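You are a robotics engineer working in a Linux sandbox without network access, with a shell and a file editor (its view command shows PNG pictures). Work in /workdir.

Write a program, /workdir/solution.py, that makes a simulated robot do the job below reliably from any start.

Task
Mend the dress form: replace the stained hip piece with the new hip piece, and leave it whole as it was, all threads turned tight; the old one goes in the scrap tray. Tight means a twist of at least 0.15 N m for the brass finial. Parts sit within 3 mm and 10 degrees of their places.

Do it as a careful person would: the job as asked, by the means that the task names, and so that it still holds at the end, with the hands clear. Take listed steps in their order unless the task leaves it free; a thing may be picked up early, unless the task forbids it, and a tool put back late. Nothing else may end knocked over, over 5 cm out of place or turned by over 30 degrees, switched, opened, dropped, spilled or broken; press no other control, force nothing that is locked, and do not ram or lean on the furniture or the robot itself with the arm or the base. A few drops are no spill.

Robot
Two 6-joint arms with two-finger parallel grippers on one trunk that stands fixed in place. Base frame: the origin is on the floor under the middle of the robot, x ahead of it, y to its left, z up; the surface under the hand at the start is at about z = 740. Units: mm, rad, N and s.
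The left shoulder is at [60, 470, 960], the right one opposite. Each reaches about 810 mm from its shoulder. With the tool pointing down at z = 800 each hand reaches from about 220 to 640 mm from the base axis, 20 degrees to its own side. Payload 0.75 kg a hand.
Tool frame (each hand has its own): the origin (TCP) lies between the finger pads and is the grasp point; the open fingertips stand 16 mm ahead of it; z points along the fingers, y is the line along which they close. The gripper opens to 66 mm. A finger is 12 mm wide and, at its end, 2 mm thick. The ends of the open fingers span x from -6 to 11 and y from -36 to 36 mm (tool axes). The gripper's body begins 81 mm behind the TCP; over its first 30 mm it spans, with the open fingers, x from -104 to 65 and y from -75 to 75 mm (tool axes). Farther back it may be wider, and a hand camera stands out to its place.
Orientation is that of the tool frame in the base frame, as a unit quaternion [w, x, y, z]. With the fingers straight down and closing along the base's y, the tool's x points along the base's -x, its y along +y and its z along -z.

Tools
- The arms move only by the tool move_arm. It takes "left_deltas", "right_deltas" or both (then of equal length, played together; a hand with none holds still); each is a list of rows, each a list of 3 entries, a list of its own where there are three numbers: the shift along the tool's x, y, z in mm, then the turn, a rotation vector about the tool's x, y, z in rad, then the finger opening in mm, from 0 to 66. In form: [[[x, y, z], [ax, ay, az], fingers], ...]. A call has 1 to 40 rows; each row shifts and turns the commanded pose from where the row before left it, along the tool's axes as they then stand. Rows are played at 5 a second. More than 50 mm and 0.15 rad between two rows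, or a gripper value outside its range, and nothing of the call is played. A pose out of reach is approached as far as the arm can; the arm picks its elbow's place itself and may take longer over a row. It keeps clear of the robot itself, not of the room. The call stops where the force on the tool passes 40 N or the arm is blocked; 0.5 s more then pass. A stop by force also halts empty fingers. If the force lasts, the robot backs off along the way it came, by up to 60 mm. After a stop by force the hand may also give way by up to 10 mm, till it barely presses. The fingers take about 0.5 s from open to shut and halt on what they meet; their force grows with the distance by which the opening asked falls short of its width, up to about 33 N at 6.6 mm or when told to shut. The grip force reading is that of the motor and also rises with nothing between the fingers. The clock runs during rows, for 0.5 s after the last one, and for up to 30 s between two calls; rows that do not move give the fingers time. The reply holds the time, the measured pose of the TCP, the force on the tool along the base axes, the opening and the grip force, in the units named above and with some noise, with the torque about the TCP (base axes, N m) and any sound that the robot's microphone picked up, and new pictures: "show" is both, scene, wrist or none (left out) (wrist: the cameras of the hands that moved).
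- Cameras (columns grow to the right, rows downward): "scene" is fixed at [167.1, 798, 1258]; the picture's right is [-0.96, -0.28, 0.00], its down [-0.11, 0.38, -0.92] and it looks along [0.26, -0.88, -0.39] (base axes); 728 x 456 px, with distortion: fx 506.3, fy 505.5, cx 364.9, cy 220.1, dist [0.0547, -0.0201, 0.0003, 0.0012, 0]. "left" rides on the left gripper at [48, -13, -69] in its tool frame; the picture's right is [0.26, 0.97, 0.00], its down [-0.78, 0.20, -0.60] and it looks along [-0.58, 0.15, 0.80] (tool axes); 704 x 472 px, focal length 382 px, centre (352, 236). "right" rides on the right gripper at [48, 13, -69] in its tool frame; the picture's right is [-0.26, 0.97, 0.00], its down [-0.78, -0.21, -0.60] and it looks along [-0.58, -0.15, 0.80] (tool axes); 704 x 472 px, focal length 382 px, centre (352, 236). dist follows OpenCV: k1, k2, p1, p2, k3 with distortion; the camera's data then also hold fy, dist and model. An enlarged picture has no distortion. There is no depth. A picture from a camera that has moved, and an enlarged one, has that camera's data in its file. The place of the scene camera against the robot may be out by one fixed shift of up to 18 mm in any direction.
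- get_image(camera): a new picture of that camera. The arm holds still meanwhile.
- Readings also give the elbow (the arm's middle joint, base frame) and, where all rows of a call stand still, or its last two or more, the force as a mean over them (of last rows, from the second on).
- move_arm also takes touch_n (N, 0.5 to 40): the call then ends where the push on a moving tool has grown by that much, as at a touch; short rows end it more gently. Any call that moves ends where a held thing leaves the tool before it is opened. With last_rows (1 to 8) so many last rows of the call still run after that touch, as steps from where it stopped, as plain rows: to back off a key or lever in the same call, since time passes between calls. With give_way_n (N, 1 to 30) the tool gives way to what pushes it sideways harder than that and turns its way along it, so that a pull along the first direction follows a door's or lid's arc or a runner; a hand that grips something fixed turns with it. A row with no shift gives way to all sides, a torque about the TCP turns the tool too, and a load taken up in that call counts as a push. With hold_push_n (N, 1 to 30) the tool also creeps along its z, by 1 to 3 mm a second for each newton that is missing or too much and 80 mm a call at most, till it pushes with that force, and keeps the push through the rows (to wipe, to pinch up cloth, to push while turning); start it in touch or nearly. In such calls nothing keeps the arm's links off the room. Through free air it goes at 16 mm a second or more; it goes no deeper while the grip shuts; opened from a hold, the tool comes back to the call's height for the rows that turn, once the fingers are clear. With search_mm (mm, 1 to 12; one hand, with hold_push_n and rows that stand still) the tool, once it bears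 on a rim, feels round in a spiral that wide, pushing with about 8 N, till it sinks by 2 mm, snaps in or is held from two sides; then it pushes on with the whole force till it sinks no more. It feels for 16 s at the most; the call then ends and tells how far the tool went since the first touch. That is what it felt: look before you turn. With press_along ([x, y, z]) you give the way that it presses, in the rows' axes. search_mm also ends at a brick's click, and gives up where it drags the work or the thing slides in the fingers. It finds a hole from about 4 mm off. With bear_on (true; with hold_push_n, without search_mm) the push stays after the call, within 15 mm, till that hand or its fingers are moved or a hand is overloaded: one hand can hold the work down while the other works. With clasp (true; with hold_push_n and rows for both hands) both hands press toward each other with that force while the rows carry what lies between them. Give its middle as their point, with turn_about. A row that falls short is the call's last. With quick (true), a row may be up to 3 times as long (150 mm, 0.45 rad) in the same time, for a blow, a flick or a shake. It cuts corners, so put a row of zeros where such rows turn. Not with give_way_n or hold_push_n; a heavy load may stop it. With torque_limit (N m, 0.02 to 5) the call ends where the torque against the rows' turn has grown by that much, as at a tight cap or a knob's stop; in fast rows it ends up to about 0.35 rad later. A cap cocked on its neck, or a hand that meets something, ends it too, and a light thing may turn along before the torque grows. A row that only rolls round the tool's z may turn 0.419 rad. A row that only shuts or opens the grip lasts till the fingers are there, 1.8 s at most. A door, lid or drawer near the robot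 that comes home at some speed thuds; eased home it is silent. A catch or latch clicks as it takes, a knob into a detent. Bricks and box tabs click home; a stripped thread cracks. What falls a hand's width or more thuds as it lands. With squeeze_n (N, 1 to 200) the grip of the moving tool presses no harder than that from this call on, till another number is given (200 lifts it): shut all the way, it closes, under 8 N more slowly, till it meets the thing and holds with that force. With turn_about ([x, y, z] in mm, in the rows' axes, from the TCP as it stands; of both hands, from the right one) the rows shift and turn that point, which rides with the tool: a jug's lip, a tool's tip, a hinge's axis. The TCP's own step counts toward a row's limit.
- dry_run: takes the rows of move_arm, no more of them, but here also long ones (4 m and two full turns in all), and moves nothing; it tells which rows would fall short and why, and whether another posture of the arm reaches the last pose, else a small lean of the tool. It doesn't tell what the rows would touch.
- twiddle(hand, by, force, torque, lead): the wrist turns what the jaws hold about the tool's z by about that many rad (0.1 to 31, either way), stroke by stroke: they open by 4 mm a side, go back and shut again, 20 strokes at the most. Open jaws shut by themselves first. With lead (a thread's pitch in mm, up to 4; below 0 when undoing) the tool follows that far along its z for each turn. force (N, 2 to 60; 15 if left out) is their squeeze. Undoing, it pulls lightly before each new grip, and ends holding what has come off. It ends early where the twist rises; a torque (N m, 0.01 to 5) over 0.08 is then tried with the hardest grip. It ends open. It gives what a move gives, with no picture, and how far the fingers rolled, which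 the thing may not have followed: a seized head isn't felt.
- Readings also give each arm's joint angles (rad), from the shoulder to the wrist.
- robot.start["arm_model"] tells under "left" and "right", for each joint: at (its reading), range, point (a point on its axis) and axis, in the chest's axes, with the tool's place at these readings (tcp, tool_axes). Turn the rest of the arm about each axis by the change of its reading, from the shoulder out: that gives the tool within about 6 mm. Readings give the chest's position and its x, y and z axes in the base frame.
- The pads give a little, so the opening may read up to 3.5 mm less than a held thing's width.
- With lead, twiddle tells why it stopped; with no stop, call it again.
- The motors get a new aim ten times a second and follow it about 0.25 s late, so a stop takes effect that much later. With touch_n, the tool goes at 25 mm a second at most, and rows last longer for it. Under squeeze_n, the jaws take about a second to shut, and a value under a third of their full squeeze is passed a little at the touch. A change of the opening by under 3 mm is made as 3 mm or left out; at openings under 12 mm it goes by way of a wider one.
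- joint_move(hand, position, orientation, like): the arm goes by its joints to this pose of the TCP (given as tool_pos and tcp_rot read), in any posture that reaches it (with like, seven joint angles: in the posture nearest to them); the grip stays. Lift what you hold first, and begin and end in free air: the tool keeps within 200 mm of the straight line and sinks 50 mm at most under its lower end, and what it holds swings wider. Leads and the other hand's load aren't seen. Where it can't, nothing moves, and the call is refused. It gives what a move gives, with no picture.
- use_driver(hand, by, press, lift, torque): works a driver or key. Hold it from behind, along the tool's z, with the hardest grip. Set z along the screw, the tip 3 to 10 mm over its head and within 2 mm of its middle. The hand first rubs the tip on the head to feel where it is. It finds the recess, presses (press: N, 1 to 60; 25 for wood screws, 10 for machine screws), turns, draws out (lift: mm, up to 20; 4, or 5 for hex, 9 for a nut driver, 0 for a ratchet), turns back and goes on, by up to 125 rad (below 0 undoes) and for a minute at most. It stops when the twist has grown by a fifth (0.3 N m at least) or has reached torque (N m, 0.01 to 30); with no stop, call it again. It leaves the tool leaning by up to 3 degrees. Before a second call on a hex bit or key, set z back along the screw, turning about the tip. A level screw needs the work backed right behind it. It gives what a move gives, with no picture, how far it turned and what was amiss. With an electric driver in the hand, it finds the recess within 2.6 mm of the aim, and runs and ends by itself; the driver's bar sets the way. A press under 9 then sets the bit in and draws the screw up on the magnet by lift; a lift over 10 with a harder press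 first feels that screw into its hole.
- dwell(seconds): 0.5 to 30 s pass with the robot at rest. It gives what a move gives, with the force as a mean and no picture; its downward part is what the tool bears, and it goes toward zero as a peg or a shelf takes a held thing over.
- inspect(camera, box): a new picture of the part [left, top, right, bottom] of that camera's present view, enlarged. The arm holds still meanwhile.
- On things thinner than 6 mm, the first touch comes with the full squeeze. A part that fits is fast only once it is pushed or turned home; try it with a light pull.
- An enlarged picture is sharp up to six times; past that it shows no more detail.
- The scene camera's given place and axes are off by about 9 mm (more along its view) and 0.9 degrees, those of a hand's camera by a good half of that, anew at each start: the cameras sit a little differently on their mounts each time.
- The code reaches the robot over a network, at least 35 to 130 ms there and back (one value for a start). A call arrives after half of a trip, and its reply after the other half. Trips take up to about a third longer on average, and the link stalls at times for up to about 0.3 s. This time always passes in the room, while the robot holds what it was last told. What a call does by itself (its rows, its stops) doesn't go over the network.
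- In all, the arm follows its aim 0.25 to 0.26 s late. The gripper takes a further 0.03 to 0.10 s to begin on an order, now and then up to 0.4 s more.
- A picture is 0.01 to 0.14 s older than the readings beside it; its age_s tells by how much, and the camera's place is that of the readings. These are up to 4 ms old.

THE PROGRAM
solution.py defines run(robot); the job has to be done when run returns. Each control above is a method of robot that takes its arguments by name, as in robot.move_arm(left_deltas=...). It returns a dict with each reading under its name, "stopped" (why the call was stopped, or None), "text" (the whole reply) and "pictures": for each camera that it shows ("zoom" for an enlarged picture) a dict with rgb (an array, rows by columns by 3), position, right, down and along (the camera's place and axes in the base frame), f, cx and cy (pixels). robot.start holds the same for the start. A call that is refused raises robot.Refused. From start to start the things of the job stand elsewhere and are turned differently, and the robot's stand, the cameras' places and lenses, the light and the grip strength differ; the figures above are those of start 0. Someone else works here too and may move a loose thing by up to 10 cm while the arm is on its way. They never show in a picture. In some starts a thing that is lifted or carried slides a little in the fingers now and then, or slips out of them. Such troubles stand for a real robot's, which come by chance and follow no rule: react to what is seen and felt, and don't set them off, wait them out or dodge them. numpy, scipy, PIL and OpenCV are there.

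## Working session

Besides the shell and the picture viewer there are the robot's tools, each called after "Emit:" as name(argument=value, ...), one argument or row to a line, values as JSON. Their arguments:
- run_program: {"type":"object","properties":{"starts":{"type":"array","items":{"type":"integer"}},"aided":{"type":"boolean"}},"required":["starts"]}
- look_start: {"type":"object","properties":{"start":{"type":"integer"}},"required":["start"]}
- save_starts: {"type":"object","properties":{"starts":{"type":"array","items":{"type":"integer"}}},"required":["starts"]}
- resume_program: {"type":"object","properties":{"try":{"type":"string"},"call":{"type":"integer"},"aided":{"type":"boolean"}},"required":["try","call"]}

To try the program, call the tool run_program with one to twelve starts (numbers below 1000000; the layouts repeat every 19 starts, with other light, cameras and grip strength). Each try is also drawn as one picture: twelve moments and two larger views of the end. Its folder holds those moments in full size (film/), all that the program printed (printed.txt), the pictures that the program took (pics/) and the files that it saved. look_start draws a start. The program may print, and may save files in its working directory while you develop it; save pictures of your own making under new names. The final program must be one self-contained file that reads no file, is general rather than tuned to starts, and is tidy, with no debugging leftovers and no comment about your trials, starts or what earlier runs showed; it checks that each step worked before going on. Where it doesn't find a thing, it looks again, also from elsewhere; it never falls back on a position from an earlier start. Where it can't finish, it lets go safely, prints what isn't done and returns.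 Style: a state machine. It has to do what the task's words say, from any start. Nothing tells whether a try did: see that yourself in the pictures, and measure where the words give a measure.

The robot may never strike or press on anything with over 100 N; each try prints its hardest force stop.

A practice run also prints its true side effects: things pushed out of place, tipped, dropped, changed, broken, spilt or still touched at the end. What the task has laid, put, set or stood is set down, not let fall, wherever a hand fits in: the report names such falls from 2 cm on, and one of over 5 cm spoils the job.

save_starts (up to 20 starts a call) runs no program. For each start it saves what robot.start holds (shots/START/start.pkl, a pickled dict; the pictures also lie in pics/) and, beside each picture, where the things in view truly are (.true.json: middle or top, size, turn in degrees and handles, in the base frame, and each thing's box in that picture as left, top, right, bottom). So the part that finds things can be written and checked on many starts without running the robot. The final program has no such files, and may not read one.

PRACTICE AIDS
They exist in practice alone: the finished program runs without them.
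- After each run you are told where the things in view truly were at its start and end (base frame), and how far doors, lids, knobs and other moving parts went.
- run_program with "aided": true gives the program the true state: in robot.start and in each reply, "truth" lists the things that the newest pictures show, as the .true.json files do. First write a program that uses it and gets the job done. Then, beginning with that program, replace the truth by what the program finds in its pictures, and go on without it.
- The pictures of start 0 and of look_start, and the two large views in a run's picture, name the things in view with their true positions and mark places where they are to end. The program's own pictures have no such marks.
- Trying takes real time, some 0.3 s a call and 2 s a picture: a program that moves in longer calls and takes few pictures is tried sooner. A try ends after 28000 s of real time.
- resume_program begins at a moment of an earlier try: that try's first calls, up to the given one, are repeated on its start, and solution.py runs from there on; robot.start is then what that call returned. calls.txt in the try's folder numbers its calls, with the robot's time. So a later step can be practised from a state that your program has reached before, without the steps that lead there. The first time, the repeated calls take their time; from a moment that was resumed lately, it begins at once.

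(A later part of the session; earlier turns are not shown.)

```bash
cd /workdir && cat src/d_fit.py src/h_reach.py
```

```text
# ------------------------------------------------- fitting shapes to pictures

EDGE_CONTRAST = 0.07


class Sighting:
    """The marks of one body in one view, with the edges found beside them."""

    CHOICES = 3

    def __init__(self, body, view, others, reach):
        self.view = view
        marks = body.shape.contour(body.pose.inv()(view.camera.p))
        places = body.pose(marks[:, :3])
        seen = view.shows(view.project(places), 2) & (view.depth(places) > 25)
        for other in others:
            seen[seen] = ~other.hides(places[seen], view.camera.p, 0.35)
        for hand in view.hands:
            seen[seen] = ~hand.hides(places[seen], view.camera.p, -0.6)
        self.marks, places = marks[seen], places[seen]
        self.uv = view.project(places)
        way = view.project(places + 0.1 * self.marks[:, 3:6] @ body.pose.R.T) - self.uv
        self.normals = unit(way) @ [[0, 1], [-1, 0]]
        self.scale = view.f / np.median(view.depth(places)) if seen.any() else 1.0
        self.offsets, self.strengths = np.zeros((2, len(places), self.CHOICES))
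        if seen.any():
            self._find_edges(max(reach * self.scale, 3.0))

    def _find_edges(self, reach):
        step = max(0.5, reach / 20, 0.05 * self.scale)
        blur = max(0.8, 1.5 * step) / step
        half_line = max(1.8, 0.9 * self.scale) / step
        pad = int(3 * blur + half_line) + 1
        across = np.arange(-int(reach / step) - pad, int(reach / step) + pad + 1) * step
        along = np.linspace(-1, 1, 5) * max(1.5, 0.5 * self.scale)
        tangents = self.normals @ [[0, -1], [1, 0]]
        at = (self.uv[:, None, None] + along[:, None, None] * tangents[:, None, None]
              + across[:, None] * self.normals[:, None, None])
        patches = self.view.image.sample(at, step)
        profile = ndimage.gaussian_filter1d(patches.mean(1), blur, axis=1, mode="nearest")
        slope = np.linalg.norm(np.gradient(profile, axis=1), axis=2) * 2.5 * blur
        askew = np.linalg.norm(ndimage.gaussian_filter1d(patches[:, -1] - patches[:, 0], blur, axis=1), axis=2)
        light = profile[..., 0]
        sides = [ndimage.shift(light, (0, d), order=1, mode="nearest") for d in (-half_line, half_line)]
        dark = (sides[0] + sides[1]) / 2 - light - 0.3 * np.abs(sides[0] - sides[1])
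        response = np.where(self.marks[:, 6:] > 0, 1.5 * dark, slope)
        before, here, after = (response[:, pad + d:len(across) - pad + d] for d in (-1, 0, 1))
        contrast = np.maximum(here - 0.5 * askew[:, pad:-pad], 0) * ((here > before) & (here >= after))
        best = np.argsort(-contrast, axis=1)[:, :self.CHOICES]
        before, here, after, contrast = (np.take_along_axis(a, best, 1) for a in (before, here, after, contrast))
        fraction = np.clip(0.5 * (after - before) / np.maximum(2 * here - before - after, 1e-6), -0.5, 0.5)
        self.offsets = across[pad + best] + fraction * step
        self.strengths = contrast ** 2 / (contrast ** 2 + EDGE_CONTRAST ** 2)

    def pull(self, pose, camera, spread):
        """For each mark: how far off its edge lies (px), how sure that is, and the slopes by a nudge."""
        places = pose(self.marks[:, :3])
        x = camera.inv()(places)
        uv = self.view.f * x[:, :2] / x[:, 2:] + self.view.centre
        gaps = self.offsets - ((uv - self.uv) * self.normals).sum(1)[:, None]
        sigma = np.hypot(0.6, spread * self.scale)
        votes = self.strengths * np.exp(-0.5 * (gaps / sigma) ** 2)
        total = votes.sum(1)
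        by_x = np.c_[self.normals, -(self.normals * x[:, :2]).sum(1) / x[:, 2]] * self.view.f / x[:, 2:]
        gap = (votes * gaps).sum(1) / np.maximum(total, 1e-9)
        return gap, total / (total + 0.25) / (2 * sigma) ** 2, places, by_x @ camera.R.T, votes.max(1)


class Fit:
    """Moves bodies, and each view a little, until the bodies' marks lie on edges in the pictures.

    Each body comes with the spread (mm, rad; base axes) of its pose as it is given.
    """

    VIEW_SPREAD, FEW_MARKS = np.array([0.7] * 3 + [0.001] * 3), 30

    def __init__(self, spreads, views, others=(), reach=6.0, view_spread=1.0):
        self.bodies, self.views, self.others = list(spreads), list(views), list(others)
        self.pairs = list(itertools.product(range(len(self.bodies)), range(len(self.views))))
        self.spread = np.concatenate([*spreads.values(), *[self.VIEW_SPREAD * view_spread] * len(views)])
        self.state = np.zeros((len(self.bodies) + len(self.views), 6))
        self.cameras = [v.camera for v in views]
        while True:
            self._descend(reach)
            if reach < 1.0:
                break
            reach *= 0.42

    def pose(self, body):
        nudge = self.state[self.bodies.index(body)]
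        turned = rot_exp(nudge[3:]) @ body.pose.R
        return Pose(body.middle + nudge[:3] - turned @ body.shape.middle, turned)

    def score(self, body):
        """The share of the body's visible marks that lie on an edge."""
        return self._support[self.bodies.index(body)].sum() / max(self._count[self.bodies.index(body)].sum(), self.FEW_MARKS)

    def in_sight(self, body):
        return self._count[self.bodies.index(body)].sum() >= self.FEW_MARKS

    def _descend(self, reach):
        count = len(self.bodies)
        placed = [b.at(self.pose(b)) for b in self.bodies]
        views = [v.nudged(d) for v, d in zip(self.views, self.state[count:])]
        self.sightings = [Sighting(placed[i], views[k], placed[:i] + placed[i + 1:] + self.others, reach)
                          for i, k in self.pairs]
        self._support, self._count = np.zeros((2, count, len(views)))
        for spread in np.geomspace(reach / 2, reach / 5, 6):
            H, g = np.diag(self.spread ** -2.0), -self.state.ravel() / self.spread ** 2
            poses = [self.pose(b) for b in self.bodies]
            cameras = [v.camera.nudged(d) for v, d in zip(self.views, self.state[count:])]
            for (i, k), sighting in zip(self.pairs, self.sightings):
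                gap, weight, places, slope, votes = sighting.pull(poses[i], cameras[k], max(spread, 0.15))
                J = np.c_[slope, np.cross(places - poses[i](self.bodies[i].shape.middle), slope),
                          -slope, -np.cross(places - cameras[k].p, slope)]
                index = np.r_[6 * i:6 * i + 6, 6 * (count + k):6 * (count + k) + 6]
                H[np.ix_(index, index)] += (J.T * weight) @ J
                g[index] += J.T @ (weight * gap)
                self._support[i, k], self._count[i, k] = votes.sum(), len(votes)
            self.state += 1.3 * np.linalg.solve(H, g).reshape(-1, 6)


def spread(shift, rise, tilt, yaw):
    """How well a pose is known: mm sideways, mm in height, degrees of tilt and of yaw."""
    return np.r_[shift, shift, rise, np.radians([tilt, tilt, yaw])] + 1e-6


def edge_evidence(view, reach, level, others):
    """For eight directions, how far each pixel speaks for or against an edge within reach; zero where hidden."""
    dx, dy = (cv2.Sobel(view.image.tones(1.5), -1, *order) * 0.4 for order in ((1, 0), (0, 1)))
    xx, xy, yy = (dx * dx).sum(2), (dx * dy).sum(2), (dy * dy).sum(2)
    strength, twice = (xx + yy) / (xx + yy + (1.3 * EDGE_CONTRAST) ** 2), np.arctan2(2 * xy, xx - yy)
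    disc = cv2.getStructuringElement(cv2.MORPH_ELLIPSE, (2 * int(np.clip(reach, 1, 15)) + 1,) * 2)
    maps = np.array([cv2.dilate(strength * np.maximum(np.cos(twice - k * np.pi / 4), 0) ** 3, disc) for k in range(8)])
    maps = np.array([cv2.blur(m, disc.shape) for m in maps - 0.15 - 0.8 * maps.mean(0)])
    cells = np.mgrid[4:view.size[0]:8, 4:view.size[1]:8].T
    ground = view.on_level(cells.reshape(-1, 2), level)
    hidden = np.any([b.hides(ground, view.camera.p, -2.0) for b in (*view.hands, *others)], axis=0)
    shown = 1 - cv2.dilate(hidden.reshape(cells.shape[:2]).astype(np.float32), None)
    return maps * cv2.resize(shown, tuple(view.size))


def scan(shape, attitudes, area, views, others, places=3, each=1):
    """Shifts attitudes all over an area (low and high x, y); returns some at each place that edges speak for most."""
    step = float(np.clip(shape.radius / 11, 2.0, 14.0))
    grid = np.mgrid[area[0][0]:area[1][0]:step, area[0][1]:area[1][1]:step, 0:1][..., 0].transpose(1, 2, 0)
    width, level = max(int(110 / step), 20), attitudes[0](shape.middle)[2]
    tiles = [np.s_[i:i + width, j:j + width] for i in range(0, len(grid), width) for j in range(0, grid.shape[1], width)]
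    total = np.zeros((len(attitudes), *grid.shape[:2]), np.float32)
    for view in views:
        camera = view.camera
        distance = np.linalg.norm(view.on_level(view.centre, level) - camera.p)
        maps = edge_evidence(view, 0.7 * step * view.f / min(distance, 600), level, others)
        maps = np.pad(maps, ((0, 0), (1, 1), (0, 0))).reshape(-1, view.size[0])
        for tile in tiles:
            spots = grid[tile].reshape(-1, 3)
            middles = spots + level * UP
            if not (view.shows(view.project(middles), -shape.radius / 2) & (view.depth(middles) > 50)).any():
                continue
            shifts = (spots @ camera.R).astype(np.float32).T[:, :, None]
            for k, attitude in enumerate(attitudes):
                marks = shape.sketch(tuple(np.round(5 * unit((camera.p - middles.mean(0)) @ attitude.R))))
                local = camera.inv() @ attitude
                x, tangents = local(marks[:, :3]), marks[:, 3:6] @ local.R.T
                normals = np.cross(x + shifts.mean(1).T, tangents)
                layer = np.round(np.arctan2(normals[:, 1], normals[:, 0]) * 8 / np.pi) % 8
                u, v, depth = shifts + x.T[:, None].astype(np.float32)
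                scale = view.f / np.maximum(depth, 30)
                row = np.clip(v * scale + np.float32(view.centre[1] + 1), 0, int(view.size[1]) + 1)
                found = cv2.remap(maps, u * scale + np.float32(view.centre[0]),
                                  row + (layer * (view.size[1] + 2)).astype(np.float32), cv2.INTER_NEAREST)
                total[k][tile] += found.mean(1).reshape(grid[tile].shape[:2])
    best = total.max(0)
    peaks = np.argwhere((best == ndimage.maximum_filter(best, 7)) & (best > 0.6 * best.max()))
    peaks = sorted(map(tuple, peaks), key=lambda peak: -best[peak])[:places]
    return [attitudes[k].shifted(grid[i, j]) for i, j in peaks for k in np.argsort(-total[:, i, j])[:each]]


def stain_share(body, views, others):
    """How much of a piece's cloth, as far as it shows, is far bluer than the rest."""
    solid, stained = body.shape.solids[0], [[False]]
    cloth, normals = body.pose(solid.grid[1:-1].reshape(-1, 3)), solid.normals[1:-1].reshape(-1, 3) @ body.pose.R.T
    for view in views:
        eye = view.camera.p
        points = cloth[((unit(eye - cloth) * normals).sum(1) > 0.45) & view.shows(view.project(cloth))]
        for other in (*view.hands, *others):
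            points = points[~other.hides(points, eye, -2.0)]
        if len(points) > 30:
            yellowness = view.image.sample(view.project(points), 1.5)[:, 2]
            stained.append(yellowness < np.percentile(yellowness, 75) - 0.7)
    return np.concatenate(stained).mean()


# -------------------------------------------------- choosing arms and grips

REGRIP = 250.0  # what it costs to set a part down and take it anew


class Access:
    """How a hand gets at a part in some place: joint angles at the part, backed off from it and with it lifted."""

    def __init__(self, arm, grip, place, q, cost):
        self.arm, self.grip, self.place, self.q, self.cost = arm, grip, place, q, cost
        self.backed = self.lifted = None

    def __lt__(self, other):
        return self.cost < other.cost

    def examine(self, space, rise):
        """Tells whether the ways in and up are free, and adds to the cost where they are narrow or awkward."""
        chain, grip, tool = self.arm.chain, self.grip, self.place @ self.grip.pose
        back = trace(chain, between(tool, tool.backed(grip.backoff), 25), self.q, 0.06)
        up = trace(chain, between(tool, tool.raised(rise), 35), self.q, 0.06)
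        if back is None or up is None or min(chain.wrist_bend(q) for q in (self.q, *back, *up)) < 0.15:
            return False
        gap = np.inf
        for q, opening in [(q, grip.opening) for q in (self.q, *back[::-1])] + [(q, grip.width) for q in up]:
            gap = min(gap, space.clearance(q, opening))
            if gap < 0.5:
                return False
        self.backed, self.lifted = back[-1], up[-1]
        self.cost += 2 * max(10 - gap, 0) ** 2 + max(map(awkwardness, back + up))
        return True


class Stopovers:
    """Places on the table at which a part is taken anew in one of some holds, each with what the way on costs."""

    def __init__(self, reach, holds, places):
        self.reach, self.holds, self.least = reach, holds, {}
        self.penalties = {place: REGRIP + penalty / 3 for place, penalty in places}
        for (arm, grip), cost in holds.items():
            for k, q in arm.chain.postures([place @ grip.pose for place, _ in places]):
                place = places[k][0]
                way_on = self.penalties[place] + grip.penalty + awkwardness(q) + cost
                self.least[place] = min(self.least.get(place, np.inf), way_on)

    @functools.lru_cache(maxsize=None)
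    def surcharge(self, place):
        """What the way on costs beyond the least, once the things round it are reckoned with."""
        up = self.reach.best(self.holds, [(place, self.penalties[place])])
        return up.cost + self.holds[up.arm, up.grip] - self.least[place] if up else np.inf

    def better(self, hold, cost, way):
        """The cheapest way by a stopover with its cost, if it beats the given one."""
        for down in itertools.islice(self.reach.accesses([hold], list(self.least.items()), cost), 200):
            if down.cost >= cost:
                break
            if down.cost + self.surcharge(down.place) < cost:
                cost, way = down.cost + self.surcharge(down.place), down
        return cost, way


class Reach:
    """Finds arms and grips that take a part to where it is wanted, if need be by way of the table.

    With a whim, the costs are shaken up by that much, so that what has failed isn't chosen again and again.
    """

    def __init__(self, scene, part, whim=0.0):
        self.scene, self.part, self.whim = scene, part, whim
        self.spaces = {arm: scene.space(arm, [part], other_home=True) for arm in scene.rig.arms}
        self.holds = list(itertools.product(scene.rig.arms, part.grips))

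    def goals(self):
        """The places, each with a penalty, to which the part has to go next."""
        scene, part = self.scene, self.part
        if part is scene.old:
            return self.tray_places()
        if scene.on_post(scene.old.pose):
            return self.free_places
        return [(scene.stand.pose.raised(part.rest).spun(turn), 0.0) for turn in part.turns()]

    def tray_places(self):
        shape, places = self.part.shape, []
        for R, x, y, turn in itertools.product([np.eye(3), *self.part.lies], *[range(-48, 49, 12)] * 2, range(0, 360, 15)):
            inside = shape.resting(rot_z(np.radians(turn)) @ R, 4.0).shifted([x, y, 0.0])
            room = 82 - np.abs(inside(shape.corners)[:, :2]).max()
            if room > 7:
                penalty = 10 * max(15 - room, 0) + np.hypot(x, y) + 6 * REGRIP * (inside.tilt() > 1)
                places.append((self.scene.tray.pose @ inside, penalty))
        return places

    def spots(self, radius):
        """Points on the table with room round them, off the lanes on which a hand comes at the hip pieces."""
        scene = self.scene
        spots = np.array([(x, y, scene.floor) for x in range(250, 560, 38) for y in range(-456, 457, 38)])
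        taken = np.concatenate([b.pose(b.shape.skin) for b in scene.bodies if b is not self.part])
        inland = np.minimum(spots[:, :2] - scene.table_top[0], scene.table_top[1] - spots[:, :2]).min(1)
        room = np.minimum(KDTree(taken[:, :2]).query(spots[:, :2])[0], inland - 10) - radius
        penalty = 3 * np.maximum(100 - room, 0) + 0.3 * np.linalg.norm(spots - scene.stand.pose.p, axis=1)
        for body in {scene.stand, scene.new} - {self.part}:
            ends = body.pose([(-280, 0, 0), (280, 0, 0)])
            penalty += 3 * np.maximum(130 - from_segment(spots[:, :2], *ends[:, :2]), 0)
        return list(zip(spots[room > 35], penalty[room > 35]))

    def free_places(self):
        return [(Pose(spot, rot_z(turn)), cost) for spot, cost in self.spots(np.abs(self.part.shape.corners[:, :2]).max())
                for turn in np.radians(range(0, 360, 24))]

    def lying_places(self):
        shape = self.part.shape
        lies = [shape.resting(rot_z(turn) @ R, 0.0) for R in self.part.lies for turn in np.radians(range(0, 360, 30))]
        return [(lie.shifted(spot), cost) for spot, cost in self.spots(shape.radius)[::2] for lie in lies]

    def accesses(self, holds, places, limit=np.inf):
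        """The workable ways to have the part at one of the places in one of the holds, the cheapest first."""
        queue = []
        for arm, grip in holds:
            for k, q in arm.chain.postures([place @ grip.pose for place, _ in places]):
                place, penalty = places[k]
                askew = abs(place.R[2] @ grip.pose.R[:, 1])
                cost = grip.penalty + penalty + 400 * askew + awkwardness(q) + 0.03 * travel(arm.q, q)
                queue.append(Access(arm, grip, place, q, cost + self.whim * random.random()))
        heapq.heapify(queue)
        while queue and queue[0].cost < limit:
            access = heapq.heappop(queue)
            if access.backed is not None:
                yield access
            elif access.examine(self.spaces[access.arm], self.scene.rise(access.place)):
                heapq.heappush(queue, access)

    def best(self, holds, places, limit=np.inf):
        return next(self.accesses(holds, places, limit), None)

    def standing(self):
        """Stopovers for a few of the holds in which the part gets to a goal."""
        found = {}
        for access in itertools.islice(self.accesses(self.holds, self.goals[::len(self.goals) // 150 + 1]), 60):
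            found.setdefault((access.arm, access.grip), access.cost)
        return Stopovers(self, dict(itertools.islice(found.items(), 10)), self.free_places)

    def lying(self):
        """Stopovers at which a part that has fallen over can be stood up."""
        return Stopovers(self, {hold: 6 * REGRIP for hold in self.holds if hold[1].stands_up}, self.lying_places)

    def onward(self, hold, limit=np.inf):
        """The cost and the way to a goal, or to a place from which another hold gets the part on."""
        way = self.best([hold], self.goals, limit)
        cost = way.cost if way else limit
        if cost > 3 * REGRIP and self.goals is not self.free_places:
            cost, way = self.standing.better(hold, cost, way)
        if cost > 16 * REGRIP and hold[1].dip < 25:
            cost, way = self.lying.better(hold, cost, way)
        return cost, way

    def way_to_take(self):
        least, best, tried = np.inf, None, set()
        for access in self.accesses(self.holds, [(self.part.pose.spun(turn), 0.0) for turn in self.part.turns()]):
            if access.cost >= least:
                break
            hold = access.arm, access.grip
            if hold not in tried:
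                tried.add(hold)
                cost, way = self.onward(hold, least - access.cost)
                if way:
                    least, best = access.cost + cost, access
        if best is None:
            raise Trouble(f"no hand can take the {self.part.name} where it has to go")
        return best

    def way_to_put(self, arm, grip):
        return self.onward((arm, grip.as_held(arm.carry)))[1] or self.way_to_park(arm, grip)

    def way_to_park(self, arm, grip):
        hold = arm, grip.as_held(arm.carry)
        access = self.best([hold], self.free_places) or self.best([hold], self.lying_places)
        if access is None:
            raise Trouble(f"there is no place to put the {self.part.name}")
        return access
```

```bash
cd /workdir && cat src/a_head.py
```

```text
"""Mends the dress form: swaps the stained hip piece for the new one.

The arms first calibrate themselves from their own pictures. Parts are then
found by fitting their shapes to those pictures, and a state machine takes the
form apart and builds it up again, checking every step.

Units: mm, rad, N, s; angles named azimuth, dip and roll are in degrees.
"""
import contextlib
import copy
import enum
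import functools
import heapq
import itertools
import random

import cv2
import numpy as np
from scipy import ndimage, sparse
from scipy.spatial import ConvexHull, KDTree
from scipy.spatial.transform import Rotation

HANDS = ("left", "right")
UP = np.array([0.0, 0.0, 1.0])
TABLE_Z = 740.0


# ---------------------------------------------------------------- geometry

def rot_axis(a, i, j):
    R = np.zeros(np.shape(a) + (3, 3))
    R[..., i, i] = R[..., j, j] = np.cos(a)
    R[..., j, i] = np.sin(a)
    R[..., i, j] = -R[..., j, i]
    R[..., 3 - i - j, 3 - i - j] = 1.0
    return R


def rot_z(a):
    return rot_axis(a, 0, 1)


def rot_y(a):
    return rot_axis(a, 2, 0)


def rot_exp(v):
    return Rotation.from_rotvec(v).as_matrix()


def rot_log(R):
    return Rotation.from_matrix(R).as_rotvec()


def unit(v):
    return v / np.maximum(np.linalg.norm(v, axis=-1, keepdims=True), 1e-9)


def wrap(a, period=2 * np.pi):
    return (a + period / 2) % period - period / 2


def nearest_rotation(M):
    U, _, Vt = np.linalg.svd(np.asarray(M, float))
    return U @ Vt


def cross_matrices(v):
    return np.cross(np.eye(3), v[..., None, :])


def lever(p):
    """Turns a small shift and turn about the origin into the same about p."""
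    return np.block([[np.eye(3), -cross_matrices(p)], [np.zeros((3, 3)), np.eye(3)]])


def aim(azimuth, dip, roll=0.0):
    """Tool axes that point to an azimuth and dip; with no roll the camera is below."""
    return rot_z(np.radians(azimuth)) @ rot_y(np.radians(90 + dip)) @ rot_z(np.radians(roll))


def level(azimuth):
    return rot_z(np.radians(azimuth))[:, 0]


def heading(v):
    return np.degrees(np.arctan2(v[1], v[0]))


def from_segment(points, a, b):
    """Distance of points from the segment between a and b."""
    t = np.clip((points - a) @ (b - a) / max((b - a) @ (b - a), 1e-9), 0, 1)
    return np.linalg.norm(points - a - t[..., None] * (b - a), axis=-1)


def cube(middle, half):
    """The middles of a cube's faces."""
    return middle + half * np.r_[np.eye(3), -np.eye(3)]


def thinned(points, cell):
    """One row for each cell of a grid in space."""
    return points[np.unique(np.round(points[:, :3] / cell), axis=0, return_index=True)[1]]


class Pose:
    """A rigid transform: place p and axes R (as columns)."""

    def __init__(self, p=(0.0, 0.0, 0.0), R=np.eye(3)):
        self.p, self.R = np.array(p, float), np.array(R, float)

    def __matmul__(self, other):
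        return Pose(self.p + self.R @ other.p, self.R @ other.R)

    def __call__(self, points):
        return np.asarray(points, float) @ self.R.T + self.p

    def inv(self):
        return Pose(-self.R.T @ self.p, self.R.T)

    def shifted(self, d):
        return Pose(self.p + d, self.R)

    def raised(self, dz):
        return self.shifted(dz * UP)

    def spun(self, angle):
        """Turned round its own z."""
        return Pose(self.p, self.R @ rot_z(angle))

    def backed(self, distance):
        return self.shifted(-distance * self.R[:, 2])

    def nudged(self, d):
        """Shifted by d[:3] and turned on the spot by d[3:], both in the outer axes."""
        return Pose(self.p + d[:3], rot_exp(d[3:]) @ self.R)

    def to(self, other):
        """The nudge that leads to the other pose."""
        return np.r_[other.p - self.p, rot_log(other.R @ self.R.T)]

    def tilt(self):
        return np.degrees(np.arccos(np.clip(self.R[2, 2], -1, 1)))

    def yaw(self):
        return np.arctan2(self.R[1, 0] - self.R[0, 1], self.R[0, 0] + self.R[1, 1])


# -------------------------------------------------------------- kinematics

UPPER_ARM, ELBOW_OFFSET, FOREARM, HAND_LENGTH = 300.0, 59.55, 300.0, 199.75
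JOINT_LOW = np.array([-3.054, -1.815, 0.3, -3.054, -1.833, -3.054])
JOINT_HIGH = np.array([3.054, 1.222, 3.107, 3.054, 2.199, 3.054])
JOINT_GIVE = np.array([0.0028, 0.0022, 0.0028, 0.008, 0.006, 0.08])  # rad for each N m

# How an arm differs from its drawing, with the spread to be expected: joint zeros,
# camera shift, camera turn, shoulder shift, shoulder lean, link lengths.
FAULT_SPREAD = np.r_[[0.035] * 6, [6.0] * 3, [0.009] * 3, [1.2] * 3, [0.002] * 2, [0.6] * 2]


def within_limits(q, margin=0.08):
    return ((q > JOINT_LOW + margin) & (q < JOINT_HIGH - margin)).all(-1)


class Chain:
    """One arm's kinematics, as its motors read it and as it truly is."""

    def __init__(self, hand, start):
        self.side = side = 1.0 if hand == "left" else -1.0
        self.shoulder = np.add(start["arm_model"][hand]["point"][1], np.round(start["chest position"]))
        self.signs = np.array([-side, 1, 1, -side, 1, -side])
        self.mount = Pose([47.8, -12.6 * side, -69.35], nearest_rotation(np.transpose(
            [[0.2560 * side, 0.9667, 0.0], [-0.7763, 0.2056 * side, -0.5960], [-0.5762, 0.1526 * side, 0.8030]])))
        self.faults = np.zeros(len(FAULT_SPREAD))

    def links(self, q, stretch=(0.0, 0.0)):
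        """Elbow, wrist, tool point and tool axes for one or many sets of joint angles."""
        q = np.moveaxis(q, -1, 0)
        upper = rot_z(q[0]) @ rot_y(q[1])
        fore = upper @ rot_y(q[2])
        elbow = self.shoulder + upper @ [ELBOW_OFFSET, 0, UPPER_ARM + stretch[0]]
        wrist = elbow + (FOREARM + stretch[1]) * fore[..., 2]
        R = fore @ rot_z(q[3]) @ rot_y(q[4]) @ rot_z(q[5])
        return elbow, wrist, wrist + HAND_LENGTH * R[..., 2], R

    def read_pose(self, q):
        return Pose(*self.links(q)[2:])

    def angles(self, p, R, bend):
        """Joint angles for rows of places and axes, with the wrist bent to one side; NaN out of reach."""
        x, y, z = (p - HAND_LENGTH * R[:, :, 2] - self.shoulder).T
        upper, kink = np.hypot(ELBOW_OFFSET, UPPER_ARM), np.arctan2(ELBOW_OFFSET, UPPER_ARM)
        c = (x * x + y * y + z * z - upper ** 2 - FOREARM ** 2) / (2 * upper * FOREARM)
        elbow = np.arccos(np.where(np.abs(c) <= 1, c, np.nan))
        waist = np.arctan2(y, x)
        shoulder = np.arctan2(np.hypot(x, y), z) - kink - np.arctan2(FOREARM * np.sin(elbow), upper + FOREARM * c)
        M = ((rot_z(waist) @ rot_y(shoulder + elbow + kink)).transpose(0, 2, 1) @ R).transpose(1, 2, 0)
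        return np.array([waist, shoulder, elbow + kink, np.arctan2(bend * M[1, 2], bend * M[0, 2]),
                         bend * np.arccos(np.clip(M[2, 2], -1, 1)), np.arctan2(bend * M[2, 1], -bend * M[2, 0])]).T

    def true_pose(self, q, faults=None):
        f = self.faults if faults is None else faults
        tool = Pose(*self.links(q + f[:6], f[17:19])[2:])
        lean = rot_exp([f[15], f[16], 0.0])
        return Pose(self.shoulder + f[12:15] + lean @ (tool.p - self.shoulder), lean @ tool.R)

    def camera_mount(self, faults=None):
        f = self.faults if faults is None else faults
        return self.mount.nudged(f[6:12])

    def camera_pose(self, q, faults=None):
        return self.true_pose(q, faults) @ self.camera_mount(faults)

    def joints_for(self, poses, bend):
        """Rows of joint readings at which the tool truly has these poses."""
        f = self.faults
        lean = rot_exp([f[15], f[16], 0.0])
        p = self.shoulder + (np.reshape([pose.p for pose in poses], (-1, 3)) - self.shoulder - f[12:15]) @ lean
        R = lean.T @ np.reshape([pose.R for pose in poses], (-1, 3, 3))
        return self.angles(2 * p - self.links(self.angles(p, R, bend), f[17:19])[2], R, bend) - f[:6]

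    def bend(self, q):
        return 1.0 if q[4] + self.faults[4] >= 0 else -1.0

    def wrist_bend(self, q):
        """How far the wrist is from straight, as read or in truth."""
        return min(abs(q[4]), abs(q[4] + self.faults[4]))

    def postures(self, poses):
        """Pairs of a pose's number and joint readings, well inside their limits, that give it."""
        found = np.concatenate([self.joints_for(poses, bend) for bend in (1, -1)])
        return [(k % len(poses), found[k]) for k in np.flatnonzero(within_limits(found))]

    def looking(self, dip, roll):
        """The tool pose at which the camera, at the origin, has a free view along x and down by dip."""
        mount = self.camera_mount()
        sight = rot_z(np.radians(roll)) @ mount.R @ unit(np.array([0.0, -0.2, 1.0]))
        sine = np.clip(np.sin(np.radians(dip)) / np.hypot(sight[0], sight[2]), -1, 1)
        lean = np.arcsin(sine) - np.arctan2(sight[0], sight[2])
        R = aim(-heading(rot_y(np.pi / 2 + lean) @ sight), np.degrees(lean), roll)
        return Pose(-R @ mount.p, R)

    def jacobian(self, q):
        """Shift and turn of the tool for a turn of each joint."""
        elbow, wrist, tool, R = self.links(q)
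        across = rot_z(q[0])[:, 1]
        bend = (rot_z(q[0]) @ rot_y(q[1] + q[2]) @ rot_z(q[3]))[:, 1]
        axes = np.array([UP, across, across, unit(wrist - elbow), bend, R[:, 2]])
        pivots = np.array([self.shoulder, self.shoulder, elbow, wrist, wrist, wrist])
        return np.c_[np.cross(axes, tool - pivots), axes].T

    def weight_torques(self, q):
        """Rough torque of the arm's own weight on each joint, in N m."""
        elbow, wrist, tool, _ = self.links(q)
        J = self.jacobian(q)
        masses = [(7.8, (self.shoulder + elbow) / 2, 2), (8.8, elbow + 0.57 * (wrist - elbow), 3),
                  (8.8, wrist + 0.43 * (tool - wrist), 6)]
        return sum(-1e-3 * weight * (J[2] + np.cross(J[3:].T, at - tool)[:, 2]) * (np.arange(6) < carried_by)
                   for weight, at, carried_by in masses)

    def sag(self, q):
        """How far each joint hangs beyond its command."""
        return self.weight_torques(q) * JOINT_GIVE

    def stiction(self, q):
        """How far each joint trails a command that moves."""
        return np.array([0.005, 0.0017, 0.0013, 0.0026, 0.002, 0.0048]) + 0.62 * np.abs(self.sag(q))
```

```bash
cd /workdir && cat dev/off.py dev/pv.py dev/t_att.py dev/t_face.py dev/lg.sh dev/r.py; ls runs | tail -30; ls runs/036_start13 | head -30
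```

```text
"a Job rebuilt from a dump, without a robot"
from dv import *
def job(path):
    D=pickle.load(open(path if path[0]=='/' else '/workdir/runs/'+path,'rb'))
    class R: Refused=KeyError;start=D['start']
    J=Job(R);sc=J.scene;by={b.name:b for b in sc.bodies}
    for b in sc.bodies: b.pose=D['poses'][b.name]
    sc.floor=D['floor'];sc.table_top=D['top'];sc.stack={by[n]:z for n,z in D['stack'].items()}
    for a,d in zip(J.rig.arms,D['arms']):
        a.chain.faults=d['faults'];a.q=d['q'];a.jaws=d['jaws'];a.held=d['held'] and by[d['held']];a.carry=d['carry'];a.opening=d['jaws'] or D['grip'].width
    J.explored=True;J.hands.grip=D['grip'];return J
"views of any run's saved pictures (calibrated again from its survey)"
from cal_set import *
def chains(run):
    f=f'/workdir/dev/faults_{run}.pkl'
    ref=sorted(glob.glob(f'/workdir/runs/{run}/s[0-9]*.pkl'))
    k=int(run.split('start')[1]);st=pickle.load(open(f'/workdir/shots/{k%19}/start.pkl','rb'))
    if ref:
        D=pickle.load(open(ref[-1],'rb'));F=[d['faults'] for d in D['arms']];st=D['start']
    elif os.path.exists(f): F=pickle.load(open(f,'rb'))
    else:
        V,C,_=load(run,18);cal=Calibration(C)
        for v in V: cal.add(v)
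        print(cal.solve(GATES));F=[c.faults for c in C];pickle.dump(F,open(f,'wb'))
    C={h:Chain(h,st) for h in HANDS}
    for h,x in zip(HANDS,F): C[h].faults=x
    return C
def view(run,n,hand,C,bend=1,opening=66):
    f=glob.glob(f'/workdir/runs/{run}/pics/{n:03d}_*.json')[0];p=json.load(open(f));p['rgb']=cv2.imread(f[:-4]+'png')[...,::-1]
    a,o=A(),A();a.chain=C[hand];o.chain=C['left' if hand=='right' else 'right'];a.opening=opening;o.opening=66;o.q=mirrored(o,HOME)
    tool=Pose(p['position'],nearest_rotation(np.transpose([p[k] for k in('right','down','along')])))@a.chain.mount.inv()
    a.q=a.chain.angles(tool.p[None],tool.R[None],bend)[0]
    return View(p,[a,o])
from pv import *
run='035_start26';C=chains(run)
class Rg: arms=[]
sc=Scene(Rg);sc.floor=740
fin=sc.finial;sc.stack={};sh=fin.shape
ims=[]
for a,b in [(437,439),(454,456),(470,472),(488,490),(512,514),(529,531),(543,545),(593,595),(611,613)]:
    V=[view(run,n,'right',C) for n in (a,b)]
    out=[]
    for tilt in (0,15,95,112,133,156,180):
        att=[sh.resting(rot_z(y)@rot_exp([np.radians(tilt),0,0]),sc.floor) for y in np.arange(0,6.28 if tilt%180 else .1,0.35)]
        mid=V[0].on_level(V[0].size/2,753)[:2];best=(0,None)
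        t=time.time()
        for pose in scan(sh,att,(mid-25,mid+25),V,[]):
            g=Body('f',sh,pose);f=Fit({g:spread(6,5,7,12)},V,[],6)
            if f.score(g)>best[0]: best=(f.score(g),f.pose(g))
        out.append(f"{tilt}: {best[0]:.2f} t{best[1].tilt():.0f} z{best[1](sh.middle)[2]:.0f}" if best[1] else f'{tilt}: -')
    print(a,' | '.join(out),f'{time.time()-t:.1f}s')
"front/back margin of the bust and stain shares, on the pictures of past runs"
from pv import *
from off import job
def zoom_at(run,call):
    L=[l.split() for l in open(f'/workdir/runs/{run}/calls.txt')];k=sum(l[3]=='inspect' and int(l[0])<=call for l in L)
    return sorted(glob.glob(f'/workdir/runs/{run}/pics/*zoom.json'))[k-1]
def mkview(f,J):
    p=json.load(open(f));p['rgb']=cv2.imread(f[:-4]+'png')[...,::-1]
    a=min(J.rig.arms,key=lambda a:np.linalg.norm((a.chain.read_pose(a.q)@a.chain.mount).p-p['position']))
    if np.linalg.norm((a.chain.read_pose(a.q)@a.chain.mount).p-p['position'])>2: return None
    return View(p,[a,J.rig.other(a)])
R=[os.path.basename(d) for d in sorted(glob.glob('/workdir/runs/03[346]_start*'))]
def one(i):
    run=R[i];o=run;prev=None
    for f in sorted(glob.glob(f'/workdir/runs/{run}/s[0-9]*.pkl'),key=lambda f:int(os.path.basename(f)[1:-4])):
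        call=int(os.path.basename(f)[1:-4]);J=job(f);sc=J.scene
        now={b.name:(b in sc.stack,sc.in_tray(b)) for b in (sc.bust,sc.new,sc.old)}
        for b in (sc.bust,sc.new,sc.old):
            if prev and any(now[b.name]) and not any(prev[b.name]):
                v=mkview(zoom_at(run,call),J)
                if v is None: continue
                keep=dict(sc.stack);sc.stack.pop(b,None)
                if b is sc.bust:
                    S=[]
                    for t in (0,np.pi):
                        g=b.at(b.pose.spun(t));S.append(Fit({g:b.doubt(1.5,3,2,4)},[v],sc.others(b),8).score(g))
                    o+=f' | bust {S[0]:.2f} vs {S[1]:.2f}'
                else: o+=f' | {b.name[:3]} {stain_share(b,[v],sc.others(b)):.3f}'
                sc.stack=keep
        prev=now
    return o
#!/bin/bash
# lg.sh RUN_START [from-time [to-time]] : compact log (runs of fits at one time are cut to the first three)
awk -v a=${2:-0} -v b=${3:-99999} '$1>=a && $1<=b' /workdir/runs/$1/log.txt | grep -v '   T' | awk '{if($2~/^fit#/){k++; if(k>3){if(k==4)print "  ..";next}} else k=0; print}' | sed -E 's/ sd\[[^]]*\]//g; s/ +/ /g; s/\[ /[/g; s/ \]/]/g; s/-0\. /0 /g; s/([0-9])\.([] ])/\1\2/g; s/\.0,/,/g; s/\.0\]/]/g; s/ piece//g; s/\] left \[([^ ]+ [^ ]+ [^] ]+)[^]]*\] F/] rest[\1] F/' | cut -c1-${W:-130}
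import sys,os
os.environ['OMP_NUM_THREADS']=os.environ['OPENBLAS_NUM_THREADS']='1'
sys.path.insert(0,'/workdir/dev')
import importlib
from multiprocessing import Pool
m=importlib.import_module(sys.argv[1])
import lib; sys.modules['lib']=lib
S=[int(a) for a in sys.argv[2:]] or range(19)
def f(s):
    try: return m.one(s)
    except Exception:
        import traceback; return f'{s} '+' / '.join(traceback.format_exc().splitlines()[-4::1])[-330:]
if __name__=='__main__':
    with Pool(2) as p:
        for r in p.imap(f,S): print(r,flush=True)
034_start10
034_start11
034_start13
034_start14
034_start15
034_start16
034_start17
034_start18
035_start19
035_start20
035_start21
035_start22
035_start23
035_start24
035_start25
035_start26
035_start27
035_start28
035_start29
035_start30
036_start0
036_start1
036_start11
036_start13
036_start2
036_start3
036_start4
036_start5
036_start6
036_start9
calls.txt
f
film
film.png
log.txt
pics
printed.txt
s136.pkl
s148.pkl
s157.pkl
s165.pkl
s175.pkl
s183.pkl
s193.pkl
s199.pkl
s251.pkl
s255.pkl
s263.pkl
s273.pkl
s28.pkl
s284.pkl
s299.pkl
s312.pkl
s315.pkl
s372.pkl
servo.pkl
solution.py
```

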